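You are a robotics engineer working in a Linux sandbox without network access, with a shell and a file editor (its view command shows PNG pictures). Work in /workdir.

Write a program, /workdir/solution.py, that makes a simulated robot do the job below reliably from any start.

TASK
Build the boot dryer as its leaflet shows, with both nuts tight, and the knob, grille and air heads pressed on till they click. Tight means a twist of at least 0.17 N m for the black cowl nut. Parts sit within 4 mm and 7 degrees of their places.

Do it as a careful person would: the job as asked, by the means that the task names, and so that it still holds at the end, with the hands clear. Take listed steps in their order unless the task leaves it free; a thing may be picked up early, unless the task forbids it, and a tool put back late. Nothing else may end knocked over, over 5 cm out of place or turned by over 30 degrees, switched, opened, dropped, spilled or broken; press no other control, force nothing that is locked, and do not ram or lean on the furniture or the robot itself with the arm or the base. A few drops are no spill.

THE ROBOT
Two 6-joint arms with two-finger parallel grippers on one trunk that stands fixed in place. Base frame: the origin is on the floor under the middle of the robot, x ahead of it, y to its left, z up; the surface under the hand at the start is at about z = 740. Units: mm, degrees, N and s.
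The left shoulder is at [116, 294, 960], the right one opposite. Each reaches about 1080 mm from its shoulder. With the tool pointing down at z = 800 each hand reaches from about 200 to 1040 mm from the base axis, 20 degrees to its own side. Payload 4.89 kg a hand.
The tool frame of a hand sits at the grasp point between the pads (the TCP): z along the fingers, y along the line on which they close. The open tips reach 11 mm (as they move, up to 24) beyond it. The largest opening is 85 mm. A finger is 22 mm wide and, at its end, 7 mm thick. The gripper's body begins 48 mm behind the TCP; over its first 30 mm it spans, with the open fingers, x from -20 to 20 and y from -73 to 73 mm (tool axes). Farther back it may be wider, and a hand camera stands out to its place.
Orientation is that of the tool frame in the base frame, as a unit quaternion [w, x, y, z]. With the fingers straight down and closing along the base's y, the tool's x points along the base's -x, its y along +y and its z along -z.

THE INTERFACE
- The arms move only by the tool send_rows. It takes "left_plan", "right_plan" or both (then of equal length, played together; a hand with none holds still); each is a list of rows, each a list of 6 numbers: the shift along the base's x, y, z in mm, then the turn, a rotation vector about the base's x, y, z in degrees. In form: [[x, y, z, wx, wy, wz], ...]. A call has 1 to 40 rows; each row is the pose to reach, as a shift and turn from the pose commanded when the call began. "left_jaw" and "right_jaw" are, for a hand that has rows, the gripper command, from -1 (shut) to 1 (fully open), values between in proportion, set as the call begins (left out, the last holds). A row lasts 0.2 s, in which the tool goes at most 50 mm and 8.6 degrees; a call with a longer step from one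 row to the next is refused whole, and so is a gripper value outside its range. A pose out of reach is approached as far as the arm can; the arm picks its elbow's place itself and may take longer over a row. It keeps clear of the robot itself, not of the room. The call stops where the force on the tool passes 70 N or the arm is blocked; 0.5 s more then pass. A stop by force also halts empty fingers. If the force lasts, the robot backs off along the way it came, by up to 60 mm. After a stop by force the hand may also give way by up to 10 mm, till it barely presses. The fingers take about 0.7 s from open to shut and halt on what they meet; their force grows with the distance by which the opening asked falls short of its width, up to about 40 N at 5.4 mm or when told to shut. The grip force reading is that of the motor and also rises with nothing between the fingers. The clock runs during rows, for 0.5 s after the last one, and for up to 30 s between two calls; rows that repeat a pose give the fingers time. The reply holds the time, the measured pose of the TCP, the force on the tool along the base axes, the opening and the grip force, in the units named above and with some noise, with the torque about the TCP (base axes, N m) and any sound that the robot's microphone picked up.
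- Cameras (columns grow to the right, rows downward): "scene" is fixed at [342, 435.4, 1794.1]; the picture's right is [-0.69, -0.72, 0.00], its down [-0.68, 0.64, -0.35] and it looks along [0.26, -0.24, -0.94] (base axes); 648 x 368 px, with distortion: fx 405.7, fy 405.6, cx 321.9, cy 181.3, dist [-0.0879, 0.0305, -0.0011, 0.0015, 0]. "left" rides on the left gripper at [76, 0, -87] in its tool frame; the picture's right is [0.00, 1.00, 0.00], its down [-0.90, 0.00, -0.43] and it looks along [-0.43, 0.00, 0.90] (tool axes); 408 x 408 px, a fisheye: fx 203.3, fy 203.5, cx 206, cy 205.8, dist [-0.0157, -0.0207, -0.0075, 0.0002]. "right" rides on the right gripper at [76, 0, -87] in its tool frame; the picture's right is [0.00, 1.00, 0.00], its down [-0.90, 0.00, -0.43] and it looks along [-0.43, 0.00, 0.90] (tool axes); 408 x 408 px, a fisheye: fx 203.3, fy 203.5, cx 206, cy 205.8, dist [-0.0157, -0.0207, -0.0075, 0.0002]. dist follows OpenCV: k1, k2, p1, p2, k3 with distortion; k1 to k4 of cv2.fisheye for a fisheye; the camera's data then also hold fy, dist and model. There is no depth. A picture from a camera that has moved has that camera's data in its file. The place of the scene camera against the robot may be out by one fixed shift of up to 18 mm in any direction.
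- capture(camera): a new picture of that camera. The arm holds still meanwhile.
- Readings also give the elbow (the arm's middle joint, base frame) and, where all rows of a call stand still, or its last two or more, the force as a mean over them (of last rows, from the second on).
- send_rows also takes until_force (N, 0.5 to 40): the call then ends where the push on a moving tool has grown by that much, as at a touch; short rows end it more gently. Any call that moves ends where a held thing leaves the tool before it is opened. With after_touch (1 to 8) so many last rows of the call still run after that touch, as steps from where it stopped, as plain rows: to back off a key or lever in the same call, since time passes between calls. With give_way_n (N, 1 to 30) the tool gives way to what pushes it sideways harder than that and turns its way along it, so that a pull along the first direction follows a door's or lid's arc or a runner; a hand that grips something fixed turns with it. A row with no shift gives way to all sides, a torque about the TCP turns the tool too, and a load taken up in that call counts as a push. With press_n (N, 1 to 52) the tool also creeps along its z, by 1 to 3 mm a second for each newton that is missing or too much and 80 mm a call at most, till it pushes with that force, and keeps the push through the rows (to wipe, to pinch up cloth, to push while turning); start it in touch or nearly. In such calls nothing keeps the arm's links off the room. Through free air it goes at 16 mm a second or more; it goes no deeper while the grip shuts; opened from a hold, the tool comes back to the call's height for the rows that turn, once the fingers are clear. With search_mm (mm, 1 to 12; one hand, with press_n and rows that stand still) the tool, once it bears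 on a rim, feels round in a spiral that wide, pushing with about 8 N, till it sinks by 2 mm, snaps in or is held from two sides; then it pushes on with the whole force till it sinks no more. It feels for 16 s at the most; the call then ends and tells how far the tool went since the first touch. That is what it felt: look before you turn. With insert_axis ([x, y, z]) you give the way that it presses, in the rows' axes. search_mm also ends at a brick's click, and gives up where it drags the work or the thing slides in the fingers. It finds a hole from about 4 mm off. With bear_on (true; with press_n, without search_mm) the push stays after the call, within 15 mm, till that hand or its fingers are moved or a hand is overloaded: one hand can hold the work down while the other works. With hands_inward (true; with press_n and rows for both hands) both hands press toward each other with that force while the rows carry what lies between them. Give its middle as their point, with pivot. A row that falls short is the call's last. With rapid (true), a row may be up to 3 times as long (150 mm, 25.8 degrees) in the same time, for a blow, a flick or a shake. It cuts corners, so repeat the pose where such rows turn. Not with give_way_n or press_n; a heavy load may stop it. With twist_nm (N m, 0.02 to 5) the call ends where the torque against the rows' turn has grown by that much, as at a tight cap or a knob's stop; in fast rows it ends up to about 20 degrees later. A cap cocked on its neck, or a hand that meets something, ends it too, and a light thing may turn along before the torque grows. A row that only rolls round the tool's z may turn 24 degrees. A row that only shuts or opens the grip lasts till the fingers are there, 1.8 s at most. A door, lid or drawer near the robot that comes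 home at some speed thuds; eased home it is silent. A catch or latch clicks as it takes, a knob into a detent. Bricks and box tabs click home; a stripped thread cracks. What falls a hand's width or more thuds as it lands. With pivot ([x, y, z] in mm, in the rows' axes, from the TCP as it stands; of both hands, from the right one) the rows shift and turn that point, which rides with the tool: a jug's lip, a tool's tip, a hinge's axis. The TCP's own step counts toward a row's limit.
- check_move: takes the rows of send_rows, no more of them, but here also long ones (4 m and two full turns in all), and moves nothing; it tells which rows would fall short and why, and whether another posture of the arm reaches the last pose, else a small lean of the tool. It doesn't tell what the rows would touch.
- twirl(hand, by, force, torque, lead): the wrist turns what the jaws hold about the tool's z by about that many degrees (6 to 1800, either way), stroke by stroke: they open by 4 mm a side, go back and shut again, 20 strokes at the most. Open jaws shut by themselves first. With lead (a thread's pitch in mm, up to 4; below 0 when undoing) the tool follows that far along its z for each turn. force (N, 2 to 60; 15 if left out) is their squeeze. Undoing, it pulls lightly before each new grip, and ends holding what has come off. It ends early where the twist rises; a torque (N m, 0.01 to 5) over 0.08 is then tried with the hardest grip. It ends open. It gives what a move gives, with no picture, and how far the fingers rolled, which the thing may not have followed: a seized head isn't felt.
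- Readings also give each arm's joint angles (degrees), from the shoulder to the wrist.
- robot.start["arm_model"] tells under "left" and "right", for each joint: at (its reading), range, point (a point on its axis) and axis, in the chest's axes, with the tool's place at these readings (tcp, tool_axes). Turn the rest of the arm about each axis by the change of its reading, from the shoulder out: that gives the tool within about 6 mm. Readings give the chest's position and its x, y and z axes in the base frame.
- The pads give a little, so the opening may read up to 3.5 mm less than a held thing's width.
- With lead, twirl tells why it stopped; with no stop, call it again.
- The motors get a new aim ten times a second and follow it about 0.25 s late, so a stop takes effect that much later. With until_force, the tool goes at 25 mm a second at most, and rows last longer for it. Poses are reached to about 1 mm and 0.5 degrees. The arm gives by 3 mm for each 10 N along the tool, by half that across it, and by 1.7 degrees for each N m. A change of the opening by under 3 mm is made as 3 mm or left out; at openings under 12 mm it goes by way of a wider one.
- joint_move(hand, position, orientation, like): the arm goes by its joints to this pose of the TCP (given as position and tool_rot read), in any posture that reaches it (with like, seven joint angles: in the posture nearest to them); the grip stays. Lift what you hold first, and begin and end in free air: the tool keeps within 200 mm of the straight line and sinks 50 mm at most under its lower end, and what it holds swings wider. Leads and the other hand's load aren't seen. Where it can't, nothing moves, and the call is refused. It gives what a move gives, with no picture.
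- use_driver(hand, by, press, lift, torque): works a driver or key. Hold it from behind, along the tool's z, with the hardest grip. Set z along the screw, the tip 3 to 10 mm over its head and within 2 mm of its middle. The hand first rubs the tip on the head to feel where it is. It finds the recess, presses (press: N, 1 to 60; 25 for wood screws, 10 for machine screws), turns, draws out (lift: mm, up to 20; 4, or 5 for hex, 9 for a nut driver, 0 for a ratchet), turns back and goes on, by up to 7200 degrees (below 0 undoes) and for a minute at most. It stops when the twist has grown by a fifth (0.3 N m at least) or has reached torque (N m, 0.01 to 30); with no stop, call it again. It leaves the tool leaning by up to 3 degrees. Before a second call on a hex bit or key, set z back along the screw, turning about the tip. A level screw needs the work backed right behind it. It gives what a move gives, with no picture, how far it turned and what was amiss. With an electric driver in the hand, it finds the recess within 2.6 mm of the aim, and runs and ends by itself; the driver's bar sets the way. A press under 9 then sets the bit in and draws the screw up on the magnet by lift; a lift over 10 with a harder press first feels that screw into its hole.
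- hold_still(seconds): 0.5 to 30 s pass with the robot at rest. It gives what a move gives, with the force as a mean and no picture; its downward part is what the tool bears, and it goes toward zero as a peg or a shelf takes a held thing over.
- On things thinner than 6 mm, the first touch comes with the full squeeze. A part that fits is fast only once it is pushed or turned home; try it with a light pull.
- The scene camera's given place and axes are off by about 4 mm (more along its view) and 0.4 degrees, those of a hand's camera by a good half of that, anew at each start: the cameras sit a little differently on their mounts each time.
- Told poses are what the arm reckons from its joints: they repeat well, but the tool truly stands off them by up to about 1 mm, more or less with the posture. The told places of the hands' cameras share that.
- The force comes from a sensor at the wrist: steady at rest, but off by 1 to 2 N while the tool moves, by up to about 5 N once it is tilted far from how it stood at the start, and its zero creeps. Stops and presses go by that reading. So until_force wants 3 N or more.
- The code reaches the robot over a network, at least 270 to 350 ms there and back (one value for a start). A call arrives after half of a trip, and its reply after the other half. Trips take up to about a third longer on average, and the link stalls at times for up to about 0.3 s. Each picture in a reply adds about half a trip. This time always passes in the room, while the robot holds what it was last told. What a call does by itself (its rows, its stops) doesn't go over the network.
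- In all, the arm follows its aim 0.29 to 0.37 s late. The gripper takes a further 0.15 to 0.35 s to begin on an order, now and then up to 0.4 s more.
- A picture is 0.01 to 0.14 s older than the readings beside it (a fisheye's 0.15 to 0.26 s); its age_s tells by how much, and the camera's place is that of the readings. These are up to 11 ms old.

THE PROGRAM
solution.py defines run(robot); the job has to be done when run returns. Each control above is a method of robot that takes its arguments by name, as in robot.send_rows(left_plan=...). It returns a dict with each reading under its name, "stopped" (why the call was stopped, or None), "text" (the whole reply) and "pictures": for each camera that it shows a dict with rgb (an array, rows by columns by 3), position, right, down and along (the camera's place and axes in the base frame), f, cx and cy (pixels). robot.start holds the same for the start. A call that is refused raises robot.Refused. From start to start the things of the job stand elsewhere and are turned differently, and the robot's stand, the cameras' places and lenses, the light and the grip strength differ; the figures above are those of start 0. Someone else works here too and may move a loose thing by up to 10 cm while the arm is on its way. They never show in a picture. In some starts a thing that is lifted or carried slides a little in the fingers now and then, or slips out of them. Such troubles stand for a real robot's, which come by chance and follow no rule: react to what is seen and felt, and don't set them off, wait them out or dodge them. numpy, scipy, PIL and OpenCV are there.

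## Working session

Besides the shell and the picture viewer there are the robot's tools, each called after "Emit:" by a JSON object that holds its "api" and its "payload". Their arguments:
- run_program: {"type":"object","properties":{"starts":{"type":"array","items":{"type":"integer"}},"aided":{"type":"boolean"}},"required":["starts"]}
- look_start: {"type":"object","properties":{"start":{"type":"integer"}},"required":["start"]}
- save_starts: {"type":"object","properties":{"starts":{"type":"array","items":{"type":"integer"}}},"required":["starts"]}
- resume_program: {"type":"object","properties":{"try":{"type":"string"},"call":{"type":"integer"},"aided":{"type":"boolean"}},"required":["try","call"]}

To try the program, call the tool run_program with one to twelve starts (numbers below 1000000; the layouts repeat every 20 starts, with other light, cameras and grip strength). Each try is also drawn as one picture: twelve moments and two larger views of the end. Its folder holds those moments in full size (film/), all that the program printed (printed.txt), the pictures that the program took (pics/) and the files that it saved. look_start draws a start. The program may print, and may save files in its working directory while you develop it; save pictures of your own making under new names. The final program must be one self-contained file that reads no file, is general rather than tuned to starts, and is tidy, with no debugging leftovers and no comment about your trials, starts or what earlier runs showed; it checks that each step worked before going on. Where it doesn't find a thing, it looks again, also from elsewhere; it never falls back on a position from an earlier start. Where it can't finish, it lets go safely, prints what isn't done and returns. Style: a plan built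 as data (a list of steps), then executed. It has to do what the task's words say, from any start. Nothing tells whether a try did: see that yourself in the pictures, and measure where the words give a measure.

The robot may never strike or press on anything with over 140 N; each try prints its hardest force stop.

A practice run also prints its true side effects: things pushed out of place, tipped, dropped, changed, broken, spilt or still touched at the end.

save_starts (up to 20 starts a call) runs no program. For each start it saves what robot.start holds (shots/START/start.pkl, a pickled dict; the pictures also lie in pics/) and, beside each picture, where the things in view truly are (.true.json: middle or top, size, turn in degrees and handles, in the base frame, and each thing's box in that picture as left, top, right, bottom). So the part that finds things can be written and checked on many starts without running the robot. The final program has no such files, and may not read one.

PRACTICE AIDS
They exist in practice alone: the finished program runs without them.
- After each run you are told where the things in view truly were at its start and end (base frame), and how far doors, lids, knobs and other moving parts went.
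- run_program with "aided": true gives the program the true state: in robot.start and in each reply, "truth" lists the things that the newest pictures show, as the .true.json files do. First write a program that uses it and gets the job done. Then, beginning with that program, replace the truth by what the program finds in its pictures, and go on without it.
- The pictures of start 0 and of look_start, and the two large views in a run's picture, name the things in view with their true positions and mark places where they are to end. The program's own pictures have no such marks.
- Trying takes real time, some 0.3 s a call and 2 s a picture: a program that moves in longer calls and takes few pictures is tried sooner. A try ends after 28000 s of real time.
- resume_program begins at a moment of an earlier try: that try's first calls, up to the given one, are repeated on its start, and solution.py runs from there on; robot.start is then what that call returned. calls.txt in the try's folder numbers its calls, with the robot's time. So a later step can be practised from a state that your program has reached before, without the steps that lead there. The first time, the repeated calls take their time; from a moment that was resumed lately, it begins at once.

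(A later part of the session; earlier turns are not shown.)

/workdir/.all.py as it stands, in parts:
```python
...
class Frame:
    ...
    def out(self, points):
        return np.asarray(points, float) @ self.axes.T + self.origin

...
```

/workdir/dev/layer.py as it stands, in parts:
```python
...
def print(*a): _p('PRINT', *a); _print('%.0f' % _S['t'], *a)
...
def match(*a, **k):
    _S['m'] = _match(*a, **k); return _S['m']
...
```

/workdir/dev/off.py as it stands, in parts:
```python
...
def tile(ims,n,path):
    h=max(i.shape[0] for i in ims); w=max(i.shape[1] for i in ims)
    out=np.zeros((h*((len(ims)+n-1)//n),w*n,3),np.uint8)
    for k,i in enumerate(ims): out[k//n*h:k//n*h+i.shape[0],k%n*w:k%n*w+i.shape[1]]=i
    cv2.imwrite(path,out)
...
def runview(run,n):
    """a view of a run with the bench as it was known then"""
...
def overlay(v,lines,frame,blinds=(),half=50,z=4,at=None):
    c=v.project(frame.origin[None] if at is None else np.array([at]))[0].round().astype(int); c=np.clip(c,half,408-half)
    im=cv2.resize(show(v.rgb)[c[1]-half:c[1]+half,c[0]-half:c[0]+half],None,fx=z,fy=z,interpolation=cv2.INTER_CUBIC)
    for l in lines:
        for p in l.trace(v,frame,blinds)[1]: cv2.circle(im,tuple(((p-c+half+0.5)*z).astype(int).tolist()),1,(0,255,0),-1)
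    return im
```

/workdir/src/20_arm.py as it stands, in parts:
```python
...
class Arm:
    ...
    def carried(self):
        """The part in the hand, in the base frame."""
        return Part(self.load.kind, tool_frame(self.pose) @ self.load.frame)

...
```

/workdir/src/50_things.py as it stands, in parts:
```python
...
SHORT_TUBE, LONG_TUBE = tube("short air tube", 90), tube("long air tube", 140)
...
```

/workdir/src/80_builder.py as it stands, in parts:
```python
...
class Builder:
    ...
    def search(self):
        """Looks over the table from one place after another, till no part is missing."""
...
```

Emit:
{"api": "run_program", "payload": {"starts": [140,147,148,142,143,145,149,151,152,154,155,156], "aided": true}}

```text
start 140: the program ran to its end; ended at 999 s after 387 calls; force stops 0; side effects: none; picture: runs/024_start140/film.png
truly, at the start (base frame, mm): fan wheel middle [469.0, 29.0, 747.0], turned -73.0 degrees; fan cowl middle [539.0, 391.0, 757.0], turned 4.0 degrees; dust filter middle [817.0, 467.0, 748.0], turned 79.0 degrees; cedar cartridge middle [499.0, 510.0, 761.0], turned 33.0 degrees; long air tube middle [746.0, 476.0, 810.0], turned -175.0 degrees; cedar cartridge middle [851.0, -211.0, 761.0], turned -33.0 degrees; long air tube middle [506.0, -123.0, 810.0], turned -129.0 degrees; cedar cartridge middle [912.0, 379.0, 761.0], turned 115.0 degrees; short air tube middle [769.0, 351.0, 785.0], turned 112.0 degrees; cedar cartridge middle [730.0, -111.0, 761.0], turned -101.0 degrees; short air tube middle [654.0, -64.0, 785.0], turned 167.0 degrees; fan grille middle [430.0, -93.0, 749.0], turned -112.0 degrees; heat knob middle [504.0, 249.0, 749.0], turned 53.0 degrees; black cowl nut middle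 [486.0, 117.0, 747.0], turned 89.0 degrees; black cowl nut middle [734.0, -46.0, 747.0], turned 54.0 degrees; air head middle [515.0, 182.0, 762.0], turned -162.0 degrees
truly, at the end (base frame, mm): fan cowl middle [633.0, 185.0, 812.0], turned 90.0 degrees; dust filter middle [633.0, 185.0, 826.0], turned 72.0 degrees; long air tube middle [718.0, 262.0, 871.0], turned -175.0 degrees; long air tube middle [718.0, 187.0, 871.0], turned -134.0 degrees; short air tube middle [718.0, 40.0, 846.0], turned 112.0 degrees; short air tube middle [718.0, 114.0, 846.0], turned 167.0 degrees; fan grille middle [633.0, 185.0, 830.0], turned -112.0 degrees; heat knob middle [633.0, 38.0, 806.0], turned 46.0 degrees; black cowl nut middle [633.0, 119.0, 808.0], turned 67.0 degrees; black cowl nut middle [633.0, 251.0, 808.0], turned 32.0 degrees; air head middle [718.0, 39.0, 899.0], turned -162.0 degrees; air head middle [718.0, 262.0, 949.0], turned 149.0 degrees; air head middle [718.0, 187.0, 949.0], turned -159.0 degrees; air head middle [718.0, 114.0, 899.0], turned -29.0 degrees; brass thumb nut middle [469.0, -434.0, 747.0], turned 90.0 degrees; heel riser middle [551.0, -434.0, 746.0], turned -90.0 degrees
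999 The boot dryer is built.

start 147: the program ran to its end; ended at 1033 s after 385 calls; force stops 0; side effects: none; picture: runs/024_start147/film.png
truly, at the start (base frame, mm): fan wheel middle [573.0, -56.0, 747.0], turned -159.0 degrees; fan cowl middle [381.0, 187.0, 757.0], turned -97.0 degrees; dust filter middle [300.0, 139.0, 748.0], turned -110.0 degrees; cedar cartridge middle [418.0, 423.0, 761.0], turned 134.0 degrees; long air tube middle [647.0, 503.0, 810.0], turned -172.0 degrees; cedar cartridge middle [480.0, -211.0, 761.0], turned -132.0 degrees; long air tube middle [312.0, -208.0, 810.0], turned 103.0 degrees; cedar cartridge middle [568.0, 518.0, 761.0], turned 42.0 degrees; short air tube middle [546.0, 347.0, 785.0], turned -112.0 degrees; cedar cartridge middle [303.0, -110.0, 761.0], turned 156.0 degrees; short air tube middle [396.0, -67.0, 785.0], turned 113.0 degrees; fan grille middle [310.0, -13.0, 749.0], turned 43.0 degrees; heat knob middle [404.0, 334.0, 749.0], turned 41.0 degrees; black cowl nut middle [460.0, 339.0, 747.0], turned -104.0 degrees; black cowl nut middle [407.0, -143.0, 747.0], turned 96.0 degrees; air head middle [571.0, 464.0, 762.0], turned -90.0 degrees
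truly, at the end (base frame, mm): fan cowl middle [483.0, 186.0, 812.0], turned -90.0 degrees; dust filter middle [483.0, 186.0, 826.0], turned -111.0 degrees; long air tube middle [568.0, 262.0, 871.0], turned -172.0 degrees; long air tube middle [568.0, 187.0, 871.0], turned 103.0 degrees; short air tube middle [568.0, 114.0, 846.0], turned -113.0 degrees; short air tube middle [567.0, 40.0, 846.0], turned 113.0 degrees; fan grille middle [483.0, 186.0, 830.0], turned 44.0 degrees; heat knob middle [483.0, 39.0, 806.0], turned 43.0 degrees; black cowl nut middle [483.0, 120.0, 808.0], turned -132.0 degrees; black cowl nut middle [484.0, 252.0, 808.0], turned 72.0 degrees; air head middle [568.0, 262.0, 949.0], turned -90.0 degrees; air head middle [568.0, 40.0, 899.0], turned 111.0 degrees; air head middle [568.0, 113.0, 899.0], turned 6.0 degrees; air head middle [568.0, 187.0, 949.0], turned -27.0 degrees; heel riser middle [401.0, -434.0, 746.0], turned -90.0 degrees; brass thumb nut middle [319.0, -434.0, 747.0], turned 90.0 degrees
1033 The boot dryer is built.

start 148: the program ran to its end; ended at 1131 s after 443 calls; force stops 0; side effects: none; picture: runs/024_start148/film.png
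truly, at the start (base frame, mm): fan wheel middle [396.0, -170.0, 747.0], turned 79.0 degrees; fan cowl middle [467.0, 163.0, 757.0], turned -96.0 degrees; dust filter middle [494.0, 9.0, 748.0], turned -19.0 degrees; cedar cartridge middle [420.0, 470.0, 761.0], turned 174.0 degrees; long air tube middle [757.0, 463.0, 810.0], turned 3.0 degrees; cedar cartridge middle [741.0, 75.0, 761.0], turned -1.0 degrees; long air tube middle [509.0, -74.0, 810.0], turned 34.0 degrees; cedar cartridge middle [455.0, 308.0, 761.0], turned 100.0 degrees; short air tube middle [708.0, 349.0, 785.0], turned -120.0 degrees; cedar cartridge middle [562.0, -183.0, 761.0], turned -97.0 degrees; short air tube middle [728.0, -126.0, 785.0], turned 52.0 degrees; fan grille middle [416.0, 17.0, 749.0], turned 168.0 degrees; heat knob middle [525.0, 328.0, 749.0], turned 107.0 degrees; black cowl nut middle [652.0, 461.0, 747.0], turned -97.0 degrees; black cowl nut middle [503.0, -137.0, 747.0], turned -143.0 degrees; air head middle [481.0, 529.0, 762.0], turned -99.0 degrees
truly, at the end (base frame, mm): fan cowl middle [582.0, 185.0, 812.0], turned -90.0 degrees; dust filter middle [582.0, 185.0, 826.0], turned -19.0 degrees; long air tube middle [668.0, 261.0, 871.0], turned 3.0 degrees; long air tube middle [668.0, 187.0, 871.0], turned 34.0 degrees; short air tube middle [667.0, 40.0, 846.0], turned -120.0 degrees; short air tube middle [668.0, 113.0, 846.0], turned 53.0 degrees; fan grille middle [582.0, 185.0, 830.0], turned 169.0 degrees; heat knob middle [583.0, 38.0, 806.0], turned 106.0 degrees; black cowl nut middle [583.0, 251.0, 808.0], turned -119.0 degrees; black cowl nut middle [583.0, 119.0, 808.0], turned -166.0 degrees; air head middle [668.0, 261.0, 949.0], turned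 -100.0 degrees; air head middle [668.0, 113.0, 899.0], turned -154.0 degrees; air head middle [667.0, 40.0, 899.0], turned -6.0 degrees; air head middle [668.0, 187.0, 949.0], turned -3.0 degrees; brass thumb nut middle [419.0, -434.0, 747.0], turned 90.0 degrees; heel riser middle [501.0, -434.0, 746.0], turned -90.0 degrees
879 Trying again: the long air tube did not go on.
909 Trying again: the long air tube did not go on.
1131 The boot dryer is built.

start 142: the program ran to its end; ended at 999 s after 386 calls; force stops 0; side effects: none; picture: runs/024_start142/film.png
truly, at the start (base frame, mm): fan wheel middle [718.0, -208.0, 747.0], turned -62.0 degrees; fan cowl middle [442.0, 149.0, 757.0], turned -91.0 degrees; dust filter middle [369.0, 207.0, 748.0], turned -25.0 degrees; cedar cartridge middle [768.0, 387.0, 761.0], turned -134.0 degrees; long air tube middle [476.0, 520.0, 810.0], turned 124.0 degrees; cedar cartridge middle [634.0, -68.0, 761.0], turned -166.0 degrees; long air tube middle [712.0, -132.0, 810.0], turned 169.0 degrees; cedar cartridge middle [344.0, 300.0, 761.0], turned -171.0 degrees; short air tube middle [605.0, 355.0, 785.0], turned -63.0 degrees; cedar cartridge middle [524.0, -52.0, 761.0], turned 144.0 degrees; short air tube middle [597.0, -122.0, 785.0], turned -106.0 degrees; fan grille middle [400.0, -164.0, 749.0], turned 54.0 degrees; heat knob middle [664.0, 352.0, 749.0], turned 77.0 degrees; black cowl nut middle [430.0, 305.0, 747.0], turned 147.0 degrees; black cowl nut middle [342.0, -14.0, 747.0], turned 138.0 degrees; air head middle [344.0, 487.0, 762.0], turned 67.0 degrees
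truly, at the end (base frame, mm): fan cowl middle [533.0, 186.0, 812.0], turned -91.0 degrees; dust filter middle [533.0, 186.0, 826.0], turned -23.0 degrees; long air tube middle [618.0, 261.0, 871.0], turned 124.0 degrees; long air tube middle [618.0, 188.0, 871.0], turned 169.0 degrees; short air tube middle [617.0, 113.0, 846.0], turned -63.0 degrees; short air tube middle [617.0, 39.0, 846.0], turned -106.0 degrees; fan grille middle [533.0, 186.0, 830.0], turned 55.0 degrees; heat knob middle [533.0, 39.0, 806.0], turned 77.0 degrees; black cowl nut middle [533.0, 120.0, 808.0], turned 124.0 degrees; black cowl nut middle [533.0, 252.0, 808.0], turned 115.0 degrees; air head middle [618.0, 188.0, 949.0], turned 66.0 degrees; air head middle [617.0, 39.0, 899.0], turned -29.0 degrees; air head middle [618.0, 261.0, 949.0], turned -134.0 degrees; air head middle [617.0, 113.0, 899.0], turned 174.0 degrees; brass thumb nut middle [369.0, -434.0, 747.0], turned 90.0 degrees; heel riser middle [451.0, -434.0, 746.0], turned -90.0 degrees
999 The boot dryer is built.

start 143: the program ran to its end; ended at 1157 s after 450 calls; force stops 0; side effects: none; picture: runs/024_start143/film.png
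truly, at the start (base frame, mm): fan wheel middle [322.0, 313.0, 747.0], turned 33.0 degrees; fan cowl middle [247.0, 514.0, 757.0], turned -91.0 degrees; dust filter middle [297.0, 647.0, 748.0], turned 31.0 degrees; cedar cartridge middle [322.0, 476.0, 761.0], turned -54.0 degrees; long air tube middle [593.0, 324.0, 810.0], turned 105.0 degrees; cedar cartridge middle [296.0, 42.0, 761.0], turned -21.0 degrees; long air tube middle [355.0, 73.0, 810.0], turned 13.0 degrees; cedar cartridge middle [595.0, 625.0, 761.0], turned 146.0 degrees; short air tube middle [618.0, 671.0, 785.0], turned 88.0 degrees; cedar cartridge middle [487.0, -14.0, 761.0], turned -8.0 degrees; short air tube middle [670.0, 64.0, 785.0], turned 89.0 degrees; fan grille middle [456.0, 53.0, 749.0], turned -96.0 degrees; heat knob middle [394.0, 578.0, 749.0], turned -124.0 degrees; black cowl nut middle [310.0, 381.0, 747.0], turned -50.0 degrees; black cowl nut middle [374.0, -57.0, 747.0], turned -36.0 degrees; air head middle [490.0, 624.0, 762.0], turned 56.0 degrees
truly, at the end (base frame, mm): fan cowl middle [433.0, 335.0, 812.0], turned -90.0 degrees; dust filter middle [433.0, 335.0, 826.0], turned 27.0 degrees; long air tube middle [518.0, 411.0, 871.0], turned 110.0 degrees; long air tube middle [518.0, 337.0, 871.0], turned 8.0 degrees; short air tube middle [517.0, 263.0, 846.0], turned 87.0 degrees; short air tube middle [518.0, 189.0, 846.0], turned 89.0 degrees; fan grille middle [433.0, 335.0, 830.0], turned 90.0 degrees; heat knob middle [433.0, 188.0, 806.0], turned -124.0 degrees; black cowl nut middle [433.0, 401.0, 808.0], turned -82.0 degrees; black cowl nut middle [433.0, 269.0, 808.0], turned -63.0 degrees; air head middle [518.0, 189.0, 899.0], turned 56.0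 degrees; air head middle [518.0, 337.0, 949.0], turned -17.0 degrees; air head middle [518.0, 411.0, 949.0], turned -96.0 degrees; air head middle [517.0, 263.0, 899.0], turned 62.0 degrees; heel riser middle [351.0, -656.0, 746.0], turned -90.0 degrees; right inner toe half middle [498.0, -658.0, 753.0], turned -90.0 degrees
617 Trying again: the fan grille slipped out of the fingers.
1157 The boot dryer is built.

start 145: the program ran to its end; ended at 1026 s after 412 calls; force stops 0; side effects: none; picture: runs/024_start145/film.png
truly, at the start (base frame, mm): fan wheel middle [320.0, -5.0, 747.0], turned 161.0 degrees; fan cowl middle [293.0, 162.0, 757.0], turned -60.0 degrees; dust filter middle [393.0, 31.0, 748.0], turned 49.0 degrees; cedar cartridge middle [395.0, 156.0, 761.0], turned 111.0 degrees; long air tube middle [621.0, 328.0, 810.0], turned 103.0 degrees; cedar cartridge middle [401.0, -49.0, 761.0], turned 16.0 degrees; long air tube middle [673.0, -202.0, 810.0], turned 77.0 degrees; cedar cartridge middle [510.0, 407.0, 761.0], turned -160.0 degrees; short air tube middle [415.0, 455.0, 785.0], turned -115.0 degrees; cedar cartridge middle [391.0, 110.0, 761.0], turned 133.0 degrees; short air tube middle [440.0, -182.0, 785.0], turned 144.0 degrees; fan grille middle [330.0, -109.0, 749.0], turned -94.0 degrees; heat knob middle [402.0, 377.0, 749.0], turned 179.0 degrees; black cowl nut middle [519.0, 448.0, 747.0], turned -91.0 degrees; black cowl nut middle [531.0, -114.0, 747.0], turned 148.0 degrees; air head middle [654.0, 433.0, 762.0], turned 60.0 degrees
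truly, at the end (base frame, mm): fan cowl middle [483.0, 185.0, 812.0], turned -89.0 degrees; long air tube middle [568.0, 188.0, 871.0], turned 104.0 degrees; long air tube middle [568.0, 261.0, 871.0], turned 78.0 degrees; short air tube middle [568.0, 114.0, 846.0], turned -116.0 degrees; short air tube middle [568.0, 39.0, 846.0], turned 144.0 degrees; fan grille middle [483.0, 185.0, 830.0], turned -94.0 degrees; heat knob middle [483.0, 38.0, 806.0], turned -180.0 degrees; black cowl nut middle [483.0, 251.0, 808.0], turned -105.0 degrees; black cowl nut middle [483.0, 119.0, 808.0], turned 127.0 degrees; air head middle [568.0, 261.0, 949.0], turned 60.0 degrees; air head middle [568.0, 188.0, 949.0], turned -33.0 degrees; air head middle [568.0, 39.0, 899.0], turned -109.0 degrees; air head middle [568.0, 114.0, 899.0], turned 87.0 degrees; heel riser middle [401.0, -434.0, 746.0], turned -90.0 degrees; brass thumb nut middle [319.0, -434.0, 747.0], turned 90.0 degrees; heel riser middle [401.0, -806.0, 746.0], turned -90.0 degrees
56 Trying again: the fingers did not get hold of the heat knob.
1026 The boot dryer is built.

start 149: the program ran to its end; ended at 1056 s after 408 calls; force stops 0; side effects: none; picture: runs/024_start149/film.png
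truly, at the start (base frame, mm): fan wheel middle [411.0, 383.0, 747.0], turned 130.0 degrees; fan cowl middle [361.0, 160.0, 757.0], turned 96.0 degrees; dust filter middle [389.0, 622.0, 748.0], turned 88.0 degrees; cedar cartridge middle [609.0, 490.0, 761.0], turned -7.0 degrees; long air tube middle [492.0, 452.0, 810.0], turned -96.0 degrees; cedar cartridge middle [654.0, 60.0, 761.0], turned -106.0 degrees; long air tube middle [510.0, -86.0, 810.0], turned 165.0 degrees; cedar cartridge middle [382.0, 533.0, 761.0], turned -148.0 degrees; short air tube middle [637.0, 443.0, 785.0], turned 57.0 degrees; cedar cartridge middle [656.0, -81.0, 761.0], turned -173.0 degrees; short air tube middle [725.0, -18.0, 785.0], turned 72.0 degrees; fan grille middle [425.0, 33.0, 749.0], turned -86.0 degrees; heat knob middle [687.0, 505.0, 749.0], turned -23.0 degrees; black cowl nut middle [599.0, 633.0, 747.0], turned 129.0 degrees; black cowl nut middle [364.0, -67.0, 747.0], turned 55.0 degrees; air head middle [402.0, 456.0, 762.0], turned -81.0 degrees
truly, at the end (base frame, mm): fan cowl middle [533.0, 285.0, 812.0], turned 90.0 degrees; dust filter middle [533.0, 285.0, 826.0], turned 87.0 degrees; long air tube middle [618.0, 361.0, 871.0], turned -96.0 degrees; long air tube middle [617.0, 287.0, 871.0], turned 166.0 degrees; short air tube middle [617.0, 139.0, 846.0], turned 58.0 degrees; short air tube middle [618.0, 213.0, 846.0], turned 72.0 degrees; fan grille middle [533.0, 285.0, 830.0], turned -87.0 degrees; heat knob middle [533.0, 138.0, 806.0], turned -22.0 degrees; black cowl nut middle [533.0, 351.0, 808.0], turned 105.0 degrees; black cowl nut middle [533.0, 219.0, 808.0], turned 27.0 degrees; air head middle [617.0, 213.0, 899.0], turned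 -82.0 degrees; air head middle [617.0, 139.0, 899.0], turned -171.0 degrees; air head middle [618.0, 361.0, 949.0], turned 95.0 degrees; air head middle [617.0, 287.0, 949.0], turned 34.0 degrees; heel riser middle [451.0, -706.0, 746.0], turned -90.0 degrees; heel block middle [451.0, -795.0, 757.0], turned -90.0 degrees
1056 The boot dryer is built.

start 151: the program ran to its end; ended at 979 s after 384 calls; force stops 0; side effects: none; picture: runs/024_start151/film.png
truly, at the start (base frame, mm): fan wheel middle [371.0, -146.0, 747.0], turned 115.0 degrees; fan cowl middle [430.0, 191.0, 757.0], turned -83.0 degrees; dust filter middle [415.0, 52.0, 748.0], turned 51.0 degrees; cedar cartridge middle [347.0, 392.0, 761.0], turned -70.0 degrees; long air tube middle [519.0, 462.0, 810.0], turned 147.0 degrees; cedar cartridge middle [348.0, 69.0, 761.0], turned -164.0 degrees; long air tube middle [488.0, -85.0, 810.0], turned 145.0 degrees; cedar cartridge middle [450.0, 405.0, 761.0], turned -61.0 degrees; short air tube middle [633.0, 453.0, 785.0], turned -137.0 degrees; cedar cartridge middle [707.0, 206.0, 761.0], turned -130.0 degrees; short air tube middle [451.0, -18.0, 785.0], turned 78.0 degrees; fan grille middle [659.0, -21.0, 749.0], turned -3.0 degrees; heat knob middle [395.0, 349.0, 749.0], turned -16.0 degrees; black cowl nut middle [662.0, 395.0, 747.0], turned -38.0 degrees; black cowl nut middle [526.0, -142.0, 747.0], turned -138.0 degrees; air head middle [696.0, 525.0, 762.0], turned -165.0 degrees
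truly, at the end (base frame, mm): fan cowl middle [534.0, 236.0, 812.0], turned -90.0 degrees; dust filter middle [534.0, 236.0, 826.0], turned 54.0 degrees; long air tube middle [617.0, 238.0, 871.0], turned 149.0 degrees; long air tube middle [618.0, 313.0, 871.0], turned 146.0 degrees; short air tube middle [618.0, 164.0, 846.0], turned -139.0 degrees; short air tube middle [618.0, 90.0, 846.0], turned 78.0 degrees; fan grille middle [534.0, 236.0, 830.0], turned 0.0 degrees; heat knob middle [533.0, 89.0, 806.0], turned -15.0 degrees; black cowl nut middle [533.0, 170.0, 808.0], turned -64.0 degrees; black cowl nut middle [533.0, 302.0, 808.0], turned -176.0 degrees; air head middle [618.0, 313.0, 949.0], turned -165.0 degrees; air head middle [617.0, 238.0, 949.0], turned 66.0 degrees; air head middle [618.0, 90.0, 899.0], turned 78.0 degrees; air head middle [618.0, 164.0, 899.0], turned 153.0 degrees; heel riser middle [451.0, -756.0, 746.0], turned -90.0 degrees; boot dryer base middle [573.0, 201.0, 780.0], turned -90.0 degrees
552 Trying again: the dust filter slipped out of the fingers.
978 The boot dryer is built.

start 152: the program ran to its end; ended at 1091 s after 423 calls; force stops 0; side effects: none; picture: runs/024_start152/film.png
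truly, at the start (base frame, mm): fan wheel middle [400.0, -67.0, 747.0], turned -148.0 degrees; fan cowl middle [360.0, 148.0, 757.0], turned -143.0 degrees; dust filter middle [360.0, 294.0, 748.0], turned -7.0 degrees; cedar cartridge middle [488.0, 517.0, 761.0], turned -19.0 degrees; long air tube middle [592.0, 368.0, 810.0], turned 137.0 degrees; cedar cartridge middle [697.0, 126.0, 761.0], turned 0.0 degrees; long air tube middle [539.0, -70.0, 810.0], turned -169.0 degrees; cedar cartridge middle [440.0, 336.0, 761.0], turned 14.0 degrees; short air tube middle [370.0, 362.0, 785.0], turned 52.0 degrees; cedar cartridge middle [619.0, -167.0, 761.0], turned -153.0 degrees; short air tube middle [614.0, -99.0, 785.0], turned -73.0 degrees; fan grille middle [374.0, -159.0, 749.0], turned 114.0 degrees; heat knob middle [649.0, 453.0, 749.0], turned 39.0 degrees; black cowl nut middle [642.0, 379.0, 747.0], turned -85.0 degrees; black cowl nut middle [478.0, -133.0, 747.0], turned 73.0 degrees; air head middle [527.0, 368.0, 762.0], turned 35.0 degrees
truly, at the end (base frame, mm): fan cowl middle [533.0, 185.0, 812.0], turned -90.0 degrees; dust filter middle [533.0, 186.0, 826.0], turned -7.0 degrees; long air tube middle [618.0, 261.0, 871.0], turned 137.0 degrees; long air tube middle [618.0, 187.0, 871.0], turned -169.0 degrees; short air tube middle [617.0, 39.0, 846.0], turned 51.0 degrees; short air tube middle [618.0, 113.0, 846.0], turned -73.0 degrees; fan grille middle [533.0, 185.0, 830.0], turned 116.0 degrees; heat knob middle [533.0, 38.0, 806.0], turned 28.0 degrees; black cowl nut middle [533.0, 251.0, 808.0], turned -113.0 degrees; black cowl nut middle [533.0, 119.0, 808.0], turned 63.0 degrees; air head middle [617.0, 39.0, 899.0],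 turned 36.0 degrees; air head middle [618.0, 261.0, 949.0], turned -42.0 degrees; air head middle [618.0, 113.0, 899.0], turned -35.0 degrees; air head middle [618.0, 187.0, 949.0], turned -13.0 degrees; brass thumb nut middle [369.0, -434.0, 747.0], turned 90.0 degrees; heel riser middle [451.0, -434.0, 746.0], turned -90.0 degrees
97 Trying again: the fan wheel slipped out of the fingers.
1090 The boot dryer is built.

start 154: the program ran to its end; ended at 2198 s after 1075 calls; force stops 0; side effects: none; picture: runs/024_start154/film.png
truly, at the start (base frame, mm): fan wheel middle [784.0, -37.0, 747.0], turned 34.0 degrees; fan cowl middle [401.0, 216.0, 757.0], turned -113.0 degrees; dust filter middle [437.0, 392.0, 748.0], turned -102.0 degrees; cedar cartridge middle [359.0, 480.0, 761.0], turned 156.0 degrees; long air tube middle [428.0, 530.0, 810.0], turned 180.0 degrees; cedar cartridge middle [701.0, -49.0, 761.0], turned -56.0 degrees; long air tube middle [517.0, -62.0, 810.0], turned 177.0 degrees; cedar cartridge middle [679.0, 482.0, 761.0], turned -98.0 degrees; short air tube middle [442.0, 455.0, 785.0], turned -162.0 degrees; cedar cartridge middle [623.0, -127.0, 761.0], turned 100.0 degrees; short air tube middle [445.0, -156.0, 785.0], turned -48.0 degrees; fan grille middle [403.0, 83.0, 749.0], turned -167.0 degrees; heat knob middle [501.0, 483.0, 749.0], turned -92.0 degrees; black cowl nut middle [568.0, 566.0, 747.0], turned 169.0 degrees; black cowl nut middle [445.0, -15.0, 747.0], turned -109.0 degrees; air head middle [349.0, 376.0, 762.0], turned -31.0 degrees
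truly, at the end (base frame, mm): fan wheel middle [529.0, 237.0, 804.0], turned 31.0 degrees; fan cowl middle [530.0, 237.0, 812.0], turned -92.0 degrees; dust filter middle [437.0, 392.0, 748.0], turned -102.0 degrees; cedar cartridge middle [359.0, 480.0, 761.0], turned 156.0 degrees; long air tube middle [428.0, 530.0, 810.0], turned 180.0 degrees; cedar cartridge middle [701.0, -49.0, 761.0], turned -56.0 degrees; long air tube middle [517.0, -62.0, 810.0], turned 177.0 degrees; cedar cartridge middle [679.0, 482.0, 761.0], turned -98.0 degrees; short air tube middle [442.0, 455.0, 785.0], turned -162.0 degrees; cedar cartridge middle [623.0, -127.0, 761.0], turned 100.0 degrees; short air tube middle [445.0, -156.0, 785.0], turned -48.0 degrees; fan grille middle [403.0, 83.0, 749.0], turned -167.0 degrees; heat knob middle [524.0, 90.0, 806.0], turned -94.0 degrees; black cowl nut middle [411.0, 267.0, 747.0], turned -179.0 degrees; black cowl nut middle [527.0, 171.0, 814.0], turned -113.0 degrees; air head middle [349.0, 376.0, 762.0], turned -31.0 degrees
203 Trying again: the cowl nut is not on its stud.
584 Trying again: the cowl nut did not go on.
924 Trying again: the cowl nut did not go on.
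954 Trying again: the cowl nut did not go on.
1348 Trying again: the cowl nut did not go on.
1379 Trying again: the cowl nut did not go on.
1747 Trying again: the cowl nut did not go on.
1778 Trying again: the cowl nut did not go on.
2145 Trying again: the cowl nut did not go on.
2175 Stopped: the cowl nut did not go on.
2198 Not done: cowl nut, cowl nut, dust filter, fan grille, cedar cartridge, cedar cartridge, cedar cartridge, cedar cartridge, short air tube, short air tube, long air tube, long air tube, air head, air head, air head, air head

start 155: the program ran to its end; ended at 1072 s after 411 calls; force stops 0; side effects: none; picture: runs/024_start155/film.png
truly, at the start (base frame, mm): fan wheel middle [563.0, -73.0, 747.0], turned 137.0 degrees; fan cowl middle [471.0, 290.0, 757.0], turned -56.0 degrees; dust filter middle [531.0, 508.0, 748.0], turned 176.0 degrees; cedar cartridge middle [435.0, 476.0, 761.0], turned -76.0 degrees; long air tube middle [625.0, 569.0, 810.0], turned 107.0 degrees; cedar cartridge middle [696.0, -95.0, 761.0], turned 74.0 degrees; long air tube middle [587.0, 34.0, 810.0], turned 95.0 degrees; cedar cartridge middle [599.0, 485.0, 761.0], turned 111.0 degrees; short air tube middle [850.0, 457.0, 785.0], turned -153.0 degrees; cedar cartridge middle [543.0, 112.0, 761.0], turned -133.0 degrees; short air tube middle [537.0, 6.0, 785.0], turned 107.0 degrees; fan grille middle [461.0, 46.0, 749.0], turned 17.0 degrees; heat knob middle [525.0, 417.0, 749.0], turned 31.0 degrees; black cowl nut middle [542.0, 590.0, 747.0], turned -7.0 degrees; black cowl nut middle [807.0, -99.0, 747.0], turned -61.0 degrees; air head middle [712.0, 447.0, 762.0], turned 47.0 degrees
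truly, at the end (base frame, mm): fan cowl middle [633.0, 285.0, 812.0], turned -90.0 degrees; dust filter middle [633.0, 285.0, 826.0], turned 176.0 degrees; long air tube middle [718.0, 362.0, 871.0], turned 107.0 degrees; long air tube middle [717.0, 288.0, 871.0], turned 95.0 degrees; short air tube middle [718.0, 214.0, 846.0], turned -153.0 degrees; short air tube middle [718.0, 139.0, 846.0], turned 107.0 degrees; fan grille middle [633.0, 285.0, 830.0], turned 18.0 degrees; heat knob middle [633.0, 139.0, 806.0], turned 32.0 degrees; black cowl nut middle [633.0, 352.0, 808.0], turned -34.0 degrees; black cowl nut middle [633.0, 220.0, 808.0], turned -78.0 degrees; air head middle [718.0, 362.0, 949.0], turned 47.0 degrees; air head middle [718.0, 139.0, 899.0], turned -74.0 degrees; air head middle [717.0, 288.0, 949.0], turned -83.0 degrees; air head middle [718.0, 214.0, 899.0], turned 128.0 degrees; boot dryer base middle [673.0, 251.0, 780.0], turned -90.0 degrees; heel riser middle [551.0, -706.0, 746.0], turned -90.0 degrees
599 Trying again: the fingers did not get hold of the fan grille.
1071 The boot dryer is built.

start 156: the program ran to its end; ended at 1058 s after 406 calls; force stops 0; side effects: none; picture: runs/024_start156/film.png
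truly, at the start (base frame, mm): fan wheel middle [393.0, 12.0, 747.0], turned 165.0 degrees; fan cowl middle [369.0, 184.0, 757.0], turned 127.0 degrees; dust filter middle [432.0, 352.0, 748.0], turned -24.0 degrees; cedar cartridge middle [727.0, 575.0, 761.0], turned -173.0 degrees; long air tube middle [581.0, 394.0, 810.0], turned -157.0 degrees; cedar cartridge middle [514.0, -95.0, 761.0], turned -84.0 degrees; long air tube middle [647.0, -100.0, 810.0], turned 15.0 degrees; cedar cartridge middle [464.0, 440.0, 761.0], turned -11.0 degrees; short air tube middle [433.0, 498.0, 785.0], turned 15.0 degrees; cedar cartridge middle [452.0, -86.0, 761.0], turned -70.0 degrees; short air tube middle [573.0, -122.0, 785.0], turned -33.0 degrees; fan grille middle [497.0, -18.0, 749.0], turned 15.0 degrees; heat knob middle [358.0, 545.0, 749.0], turned -17.0 degrees; black cowl nut middle [511.0, 475.0, 747.0], turned -26.0 degrees; black cowl nut middle [399.0, -45.0, 747.0], turned -21.0 degrees; air head middle [485.0, 564.0, 762.0], turned 144.0 degrees
truly, at the end (base frame, mm): fan cowl middle [533.0, 235.0, 812.0], turned 90.0 degrees; dust filter middle [533.0, 236.0, 826.0], turned -25.0 degrees; long air tube middle [618.0, 238.0, 871.0], turned -158.0 degrees; long air tube middle [618.0, 312.0, 871.0], turned 14.0 degrees; short air tube middle [618.0, 90.0, 846.0], turned 15.0 degrees; short air tube middle [618.0, 164.0, 846.0], turned -33.0 degrees; fan grille middle [533.0, 235.0, 830.0], turned 16.0 degrees; heat knob middle [532.0, 89.0, 806.0], turned -16.0 degrees; black cowl nut middle [533.0, 170.0, 808.0], turned -52.0 degrees; black cowl nut middle [533.0, 302.0, 808.0], turned -46.0 degrees; air head middle [618.0, 312.0, 949.0],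 turned 144.0 degrees; air head middle [618.0, 238.0, 949.0], turned 29.0 degrees; air head middle [617.0, 164.0, 899.0], turned -176.0 degrees; air head middle [618.0, 90.0, 899.0], turned 38.0 degrees; heel riser middle [451.0, -756.0, 746.0], turned -90.0 degrees; brass thumb nut middle [369.0, -384.0, 747.0], turned 90.0 degrees
1057 The boot dryer is built.
```

```bash
cd /workdir; awk '$1>=100 && $1<=260' runs/024_start154/log.txt | sed 's/  */ /g' | cut -c1-200; echo; awk '$1>=820 && $1<=1010' runs/024_start148/log.txt | sed 's/  */ /g' | cut -c1-200
```

```text
 105 #58 load v15 slid [ 0.3 0. -2.2] turn [-0. 0. 0.] m 0.94 true [-1. 1.9 -1.8] t0
 105 #58 locate v15 [ 0.6 -0.3 0. ] tilt 0.0 m 0.95/0.44
 112 #61 until_f=6 z 823.0 F [0.3, 0.5, 1.1] Mz 0.03 gap 38.0 | stopped in row 12 (left hand): touch | None 
 112 #61 lower err [-0.7 -0. ] -> [ 0.7 -0. 5.6]
 115 #64 locate v16 [0.2 0.3 0. ] tilt 0.0 m 0.95/0.44
 115 #64 inspect v16 fan wheel score 0.91 h 1.2 true [-1. 0.9 -0.2] t0
 115 #64 STEP 2 fan cowl
 129 #71 until_f=5 z 771.2 F [-0.8, 0.4, 0.6] Mz 0.02 gap 70.8 | None | None 
 129 #71 lower err [-0.9 -0.3] -> [ 0.9 0.3 -0.4]
 131 #72 pick True fan cowl [402. 214.1 757. ] tilt 0 hand [ 402.8 214.4 771.4 -113.4 0.2 -0. ] gap 57.7 true [-0. 0.9 0. ] t0
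 134 #75 load v19 slid [ 0. 0. -0.9] turn [-0. -0. 0.2] m 0.60 true [-0.3 2.1 -1.4] t0
 134 #75 locate v19 [-0.3 -0.2 0. ] tilt 0.0 m 0.96/0.48
 142 #78 until_f=6 z 826.5 F [0.6, -0.4, 1.4] Mz 0.02 gap 57.7 | stopped in row 14 (left hand): touch | None 
 142 #78 lower err [0.4 0.1] -> [ 0.2 -0. 4.8]
 145 #81 locate v20 [ 0.2 -0. 0. ] tilt 0.0 m 0.97/0.63
 145 #81 inspect v20 fan cowl score 0.93 h 0.6 true [-0.9 2.1 -0.2] t0
 145 #81 STEP 3 cowl nut
 159 #88 until_f=5 z 766.8 F [0.2, 0.2, 1.1] Mz 0.01 gap 37.1 | None | None 
 159 #88 lower err [0.2 0.4] -> [0.5 0.3 0.4]
 161 #89 pick True cowl nut [445.8 -17.1 747. ] tilt 0 hand [446.3 -16.8 766.9 -89.8 0.2 0. ] gap 24.4 true [0.2 2.1 0. ] t0
 164 #92 load v23 slid [-0. 0. -0.6] turn [ 0. -0. -0.] m 0.84 true [-0.4 2.3 -0.2] t0
 164 #92 locate v23 [ 0.1 -0.2 0. ] tilt 0.0 m 0.96/0.53
 170 #95 until_f=6 z 841.6 F [-0.4, -1.6, 1.6] Mz 0.03 gap 24.4 | stopped in row 6 (left hand): touch | None 
 170 #95 lower err [-0.2 0.1] -> [ 0.2 -1.2 12. ]
 172 #96 until_f=12 z 841.2 F [-0.7, -1.2, -0.4] Mz 0.01 gap 24.4 | stopped in row 6 (left hand): touch | None 
 172 #96 lower err [ 0.2 -1.2] -> [ 0. -1.1 12.6]
 191 #97 press_n=8 search_=4 insert_=[0, 0, -1] z 832.5 F [3.0, -6.6, -2.1] Mz 0.0 gap 24.1 | None | None {'the left tool went since the first touch': [-7.4, 1.3, -1.2]}
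 199 #102 until_f=5 z 844.2 F [-0.4, -0.1, 1.8] Mz 0.02 gap 36.0 | stopped in row 7 (left hand): touch | None 
 199 #102 lower err [-0.5 -0.1] -> [ 0.3 0.2 10.5]
 203 #104 PRINT Trying again: the cowl nut is not on its stud.
 206 #106 search ['cowl nut']
 212 #111 suspect v24 cowl nut [482.1 125.8 752.5] axis [ 50. -87. -0.] m 0.53 true [43.9 45.2 61.5] t0
 237 #125 suspect v24 cowl nut [532.5 103.8 807.5] axis [-100. -0. 0.] m 0.48 true [-6.5 67.2 6.5] t0

 824 #289 load v61 slid [ 0. -0.1 -1.1] turn [-0. -0. -0.] m 0.72 true [-1.3 -1.1 -1.4] t0
 824 #289 locate v61 [-0.2 0.4 0. ] tilt 0.0 m 0.92/0.40
 833 #292 until_f=6 z 936.1 F [0.7, 0.4, 0.3] Mz 0.01 gap 29.1 | stopped in row 20 (left hand): touch | None 
 833 #292 lower err [0.1 0.7] -> [-0. -0.6 4.6]
 836 #295 locate v62 [-0.2 -0.2 0. ] tilt 0.0 m 0.92/0.49
 836 #295 inspect v62 long air tube score 0.91 h 2.1 true [ 0.1 -1.5 -0.3] t0
 836 #295 STEP 14 long air tube
 848 #301 until_f=5 z 877.3 F [0.3, -0.5, 0.1] Mz 0.03 gap 41.2 | None | None 
 848 #301 lower err [-0.4 0.1] -> [0.3 0. 0.2]
 850 #302 pick True long air tube [757.7 463.5 810. ] tilt 0 hand [758.9 459.5 877.5 -74.9 14.8 3.8] gap 29.1 true [-0.7 -0.5 0. ] t0
 854 #305 load v65 slid [ 0.6 0. -2.9] turn [ 0. -5.6 -0. ] m 0.66 true [-2.7 5. -3.8] t0
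 854 #305 locate v65 [0.3 0. 0. ] tilt 0.0 m 0.84/0.22
 859 #308 until_f=6 z 974.5 F [1.0, -0.2, 1.4] Mz 0.03 gap 29.1 | stopped in row 4 (left hand): touch | None 
 859 #308 lower err [ 0.1 -0.5] -> [ 0.6 0. 43. ]
 861 #309 until_f=12 z 974.5 F [0.5, -0.2, 1.9] Mz 0.02 gap 29.1 | stopped in row 6 (left hand): touch | None 
 861 #309 lower err [0.6 0. ] -> [ 0.5 -0.6 44. ]
 879 #310 press_n=8 search_=4 insert_=[0, 0, -1] z 974.2 F [0.0, -0.1, 8.4] Mz 0.05 gap 29.1 | None | None {'the left tool went since the first touch': [0.2, -0.1, -0.1]}
 879 #310 PRINT Trying again: the long air tube did not go on.
 880 #311 STEP 14 long air tube
 884 #315 load v66 slid [ 0.2 0. -0.6] turn [-0. -0. 0.] m 0.65 true [-2.2 4.9 -3.2] t5
 884 #315 locate v66 [0.2 0.3 0. ] tilt 0.0 m 0.82/0.22
 889 #318 until_f=6 z 974.4 F [0.7, -0.3, 1.1] Mz 0.03 gap 29.1 | stopped in row 4 (left hand): touch | None 
 889 #318 lower err [ 0.6 -0. ] -> [-0.3 -0.4 43.6]
 891 #319 until_f=12 z 974.6 F [0.1, -0.4, 2.6] Mz 0.03 gap 29.1 | stopped in row 6 (left hand): touch | None 
 891 #319 lower err [-0.3 -0.4] -> [ 0.1 0.2 44.8]
 909 #320 press_n=8 search_=4 insert_=[0, 0, -1] z 974.3 F [1.1, -0.4, 7.3] Mz 0.04 gap 29.1 | None | None {'the left tool went since the first touch': [-0.8, -0.2, 0.0]}
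 909 #320 PRINT Trying again: the long air tube did not go on.
 910 #321 put down long air tube
 916 #325 load v67 slid [-0.3 0. 0.8] turn [-0. -0. 0.] m 0.52 true [-1.9 5.6 -1.9] t5
 920 #327 until_f=4 z 877.4 F [1.2, -0.3, 1.3] Mz 0.06 gap 29.1 | stopped in row 7 (left hand): touch | None 
 920 #327 lower err [ 0.2 -0.2] -> [0.6 0.2 8. ]
 923 #329 laid [459.9 379.4 810. ] slope 0 hand [461.4 374.2 947.6 -75.3 19.7 5.6]
 923 #329 search ['long air tube']
 930 #334 suspect v68 long air tube [455.6 391. 810. ] axis [ 0. 0. 100.] m 0.77 true [ 0.4 -1. 0. ] t0
 953 #347 FOUND v71 long air tube [456.3 391.5 810. ] axis [ -0. -0. 100.] tilt 0 m 0.57 true [-0.3 -1.5 -0. ] t0
 953 #347 searched []
 953 #347 STEP 14 long air tube
 968 #354 until_f=5 z 874.8 F [-0.2, 0.1, 0.0] Mz -0.01 gap 42.3 | None | None 
 968 #354 lower err [ 0.3 -0.2] -> [-0.4 0.4 -0.3]
 970 #355 pick True long air tube [455.1 391.3 810. ] tilt 0 hand [454.8 391.7 875. 104.7 -0. 0.2] gap 29.1 true [-0.1 -1.3 -0. ] t1
 974 #358 load v74 slid [-0. 0. -1.4] turn [-0. 0. -0.] m 0.63 true [ 0.6 -1.1 -1.1] t1
 974 #358 locate v74 [ 0.4 -0.1 0. ] tilt 0.0 m 0.96/0.54
 983 #361 until_f=6 z 936.0 F [-0.2, 0.8, 0.1] Mz -0.01 gap 29.1 | stopped in row 20 (left hand): touch | None 
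 983 #361 lower err [-0.1 -0.3] -> [-0.1 -0.3 5.1]
 986 #364 locate v75 [-0.3 -0.1 0. ] tilt 0.0 m 0.95/0.58
 986 #364 inspect v75 long air tube score 0.88 h 1.3 true [ 0.5 -1.6 -0.3] t0
 986 #364 STEP 15 air head
 997 #370 until_f=5 z 770.2 F [0.0, 0.3, 0.1] Mz 0.0 gap 51.2 | None | None 
 997 #370 lower err [ 0.5 -0.3] -> [ 0.4 -0.2 0.1]
 1000 #371 pick True air head [612.4 355.6 762. ] tilt 0 hand [612.8 355.4 770.3 90.1 0.1 0.1] gap 38.9 true [-131.4 173.4 0. ] t0
 1005 #374 load v78 slid [-0. 0. -2.5] turn [ 0. -0. 0.] m 0.75 true [-187.5 488.1 -203.6] t0
 1005 #374 locate v78 [-0.4 0.5 -0. ] tilt 1.2 m 0.92/0.33
```

```bash
cd /workdir && cat > dev/t75.py <<'E'
import glob,re,sys,numpy as np
for pat in sys.argv[1:]:
    R={}
    for f in sorted(glob.glob(f'/workdir/runs/{pat}*/log.txt')):
        L=open(f).read().split('\n'); kind=None
        for i,l in enumerate(L):
            if m:=re.search(r'STEP \d+ (.*)',l): kind=m[1]
            if 'until_f=6 ' in l:
                m=re.search(r'-> \[\s*(\S+)\s+(\S+)\s+(\S+?)\s*\]',L[i+1])
                if m: R.setdefault(kind,[]).append((np.hypot(float(m[1]),float(m[2])),'until_f=12' in L[i+2],any('search_' in x for x in L[i+2:i+6]),f.split('/')[-2],l.split()[0]))
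    print(pat)
    for k,x in R.items(): print('  %-16s n %3d dev %.2f second %d search %d'%(k,len(x),np.mean([a[0] for a in x]),sum(a[1] for a in x),sum(a[2] for a in x)),[(a[3][4:],a[4]) for a in x if a[1]][:6])
E
python dev/t75.py 015 023 024; cd dev; cat > t76.py <<'E'
exec(open('/workdir/dev/lab.py').read())
ims=[]
for run,n in (('024_start148',65),('023_start148',67)):
    v=runview(run,n); p=v.arm.carried(); ims.append(overlay(v,[],p.frame,(),70,4,p.frame.out([0,0,50]))); ims.append(overlay(v,LONG_TUBE.lines_in_hand,p.frame,(),70,4,p.frame.out([0,0,50])))
    print([np.round(match([v],[l],p.frame),2) for l in LONG_TUBE.lines_in_hand])
tile(ims,2,'/workdir/dev/o.png')
E
OMP_NUM_THREADS=1 python t76.py
```

```text
015
  heat knob        n  12 dev 0.43 second 0 search 0 []
  fan wheel        n  12 dev 0.38 second 2 search 0 [('start113', '100'), ('start116', '111')]
  fan cowl         n  13 dev 0.50 second 2 search 2 [('start111', '156'), ('start115', '132')]
  cowl nut         n  23 dev 0.61 second 6 search 2 [('start103', '398'), ('start111', '191'), ('start112', '434'), ('start116', '377'), ('start118', '155'), ('start119', '165')]
  dust filter      n  11 dev 1.16 second 6 search 1 [('start100', '598'), ('start101', '593'), ('start103', '611'), ('start115', '625'), ('start116', '590'), ('start117', '583')]
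  fan grille       n  11 dev 0.45 second 5 search 0 [('start111', '640'), ('start114', '615'), ('start116', '623'), ('start118', '610'), ('start119', '611')]
  cedar cartridge  n  43 dev 0.60 second 9 search 5 [('start100', '779'), ('start103', '684'), ('start103', '734'), ('start103', '783'), ('start114', '735'), ('start116', '691')]
  short air tube   n  25 dev 0.66 second 9 search 9 [('start100', '860'), ('start100', '891'), ('start100', '923'), ('start100', '955'), ('start116', '804'), ('start118', '802')]
  long air tube    n  14 dev 0.60 second 0 search 0 []
  air head         n  28 dev 0.46 second 7 search 1 [('start101', '965'), ('start101', '1036'), ('start111', '951'), ('start114', '914'), ('start115', '1006'), ('start115', '1041')]
023
  heat knob        n   8 dev 0.45 second 0 search 0 []
  fan wheel        n   8 dev 0.41 second 1 search 0 [('start147', '114')]
  fan cowl         n   8 dev 0.51 second 2 search 1 [('start140', '336'), ('start147', '147')]
  cowl nut         n  24 dev 0.53 second 12 search 10 [('start144', '373'), ('start146', '444'), ('start147', '407'), ('start147', '686'), ('start147', '714'), ('start147', '982')]
  dust filter      n   7 dev 1.00 second 3 search 2 [('start140', '928'), ('start148', '582'), ('start150', '672')]
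  fan grille       n   6 dev 0.62 second 2 search 0 [('start148', '612'), ('start153', '644')]
  cedar cartridge  n  24 dev 0.49 second 0 search 0 []
  short air tube   n  12 dev 0.54 second 1 search 0 [('start146', '881')]
  long air tube    n  14 dev 0.41 second 3 search 2 [('start148', '853'), ('start148', '883'), ('start148', '1500')]
  air head         n  24 dev 0.50 second 1 search 0 [('start150', '1092')]
024
  heat knob        n  12 dev 0.38 second 0 search 0 []
  fan wheel        n  12 dev 0.54 second 2 search 1 [('start140', '115'), ('start147', '117')]
  fan cowl         n  12 dev 0.67 second 4 search 2 [('start140', '149'), ('start142', '134'), ('start148', '133'), ('start152', '196')]
  cowl nut         n  32 dev 0.60 second 15 search 12 [('start142', '168'), ('start147', '385'), ('start151', '353'), ('start152', '441'), ('start154', '170'), ('start154', '565')]
  dust filter      n  10 dev 0.56 second 2 search 1 [('start143', '585'), ('start148', '582')]
  fan grille       n  11 dev 0.58 second 3 search 1 [('start148', '614'), ('start155', '666'), ('start156', '606')]
  cedar cartridge  n  44 dev 0.57 second 0 search 0 []
  short air tube   n  22 dev 0.67 second 0 search 0 []
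  long air tube    n  24 dev 0.50 second 2 search 2 [('start148', '859'), ('start148', '889')]
  air head         n  44 dev 0.53 second 8 search 0 [('start145', '907'), ('start145', '1005'), ('start148', '1075'), ('start149', '930'), ('start151', '925'), ('start152', '964')]Traceback (most recent call last):
  File "/workdir/dev/t76.py", line 5, in <module>
    print([np.round(match([v],[l],p.frame),2) for l in LONG_TUBE.lines_in_hand])
                    ~~~~~^^^^^^^^^^^^^^^^^
  File "/workdir/.all.py", line 682, in match
    return good / (shown + 0.02), shown / sum(line.weight for line in lines if line.faces is not downward)
                                  ~~~~~~^~~~~~~~~~~~~~~~~~~~~~~~~~~~~~~~~~~~~~~~~~~~~~~~~~~~~~~~~~~~~~~~~~
ZeroDivisionError: float division by zero
```

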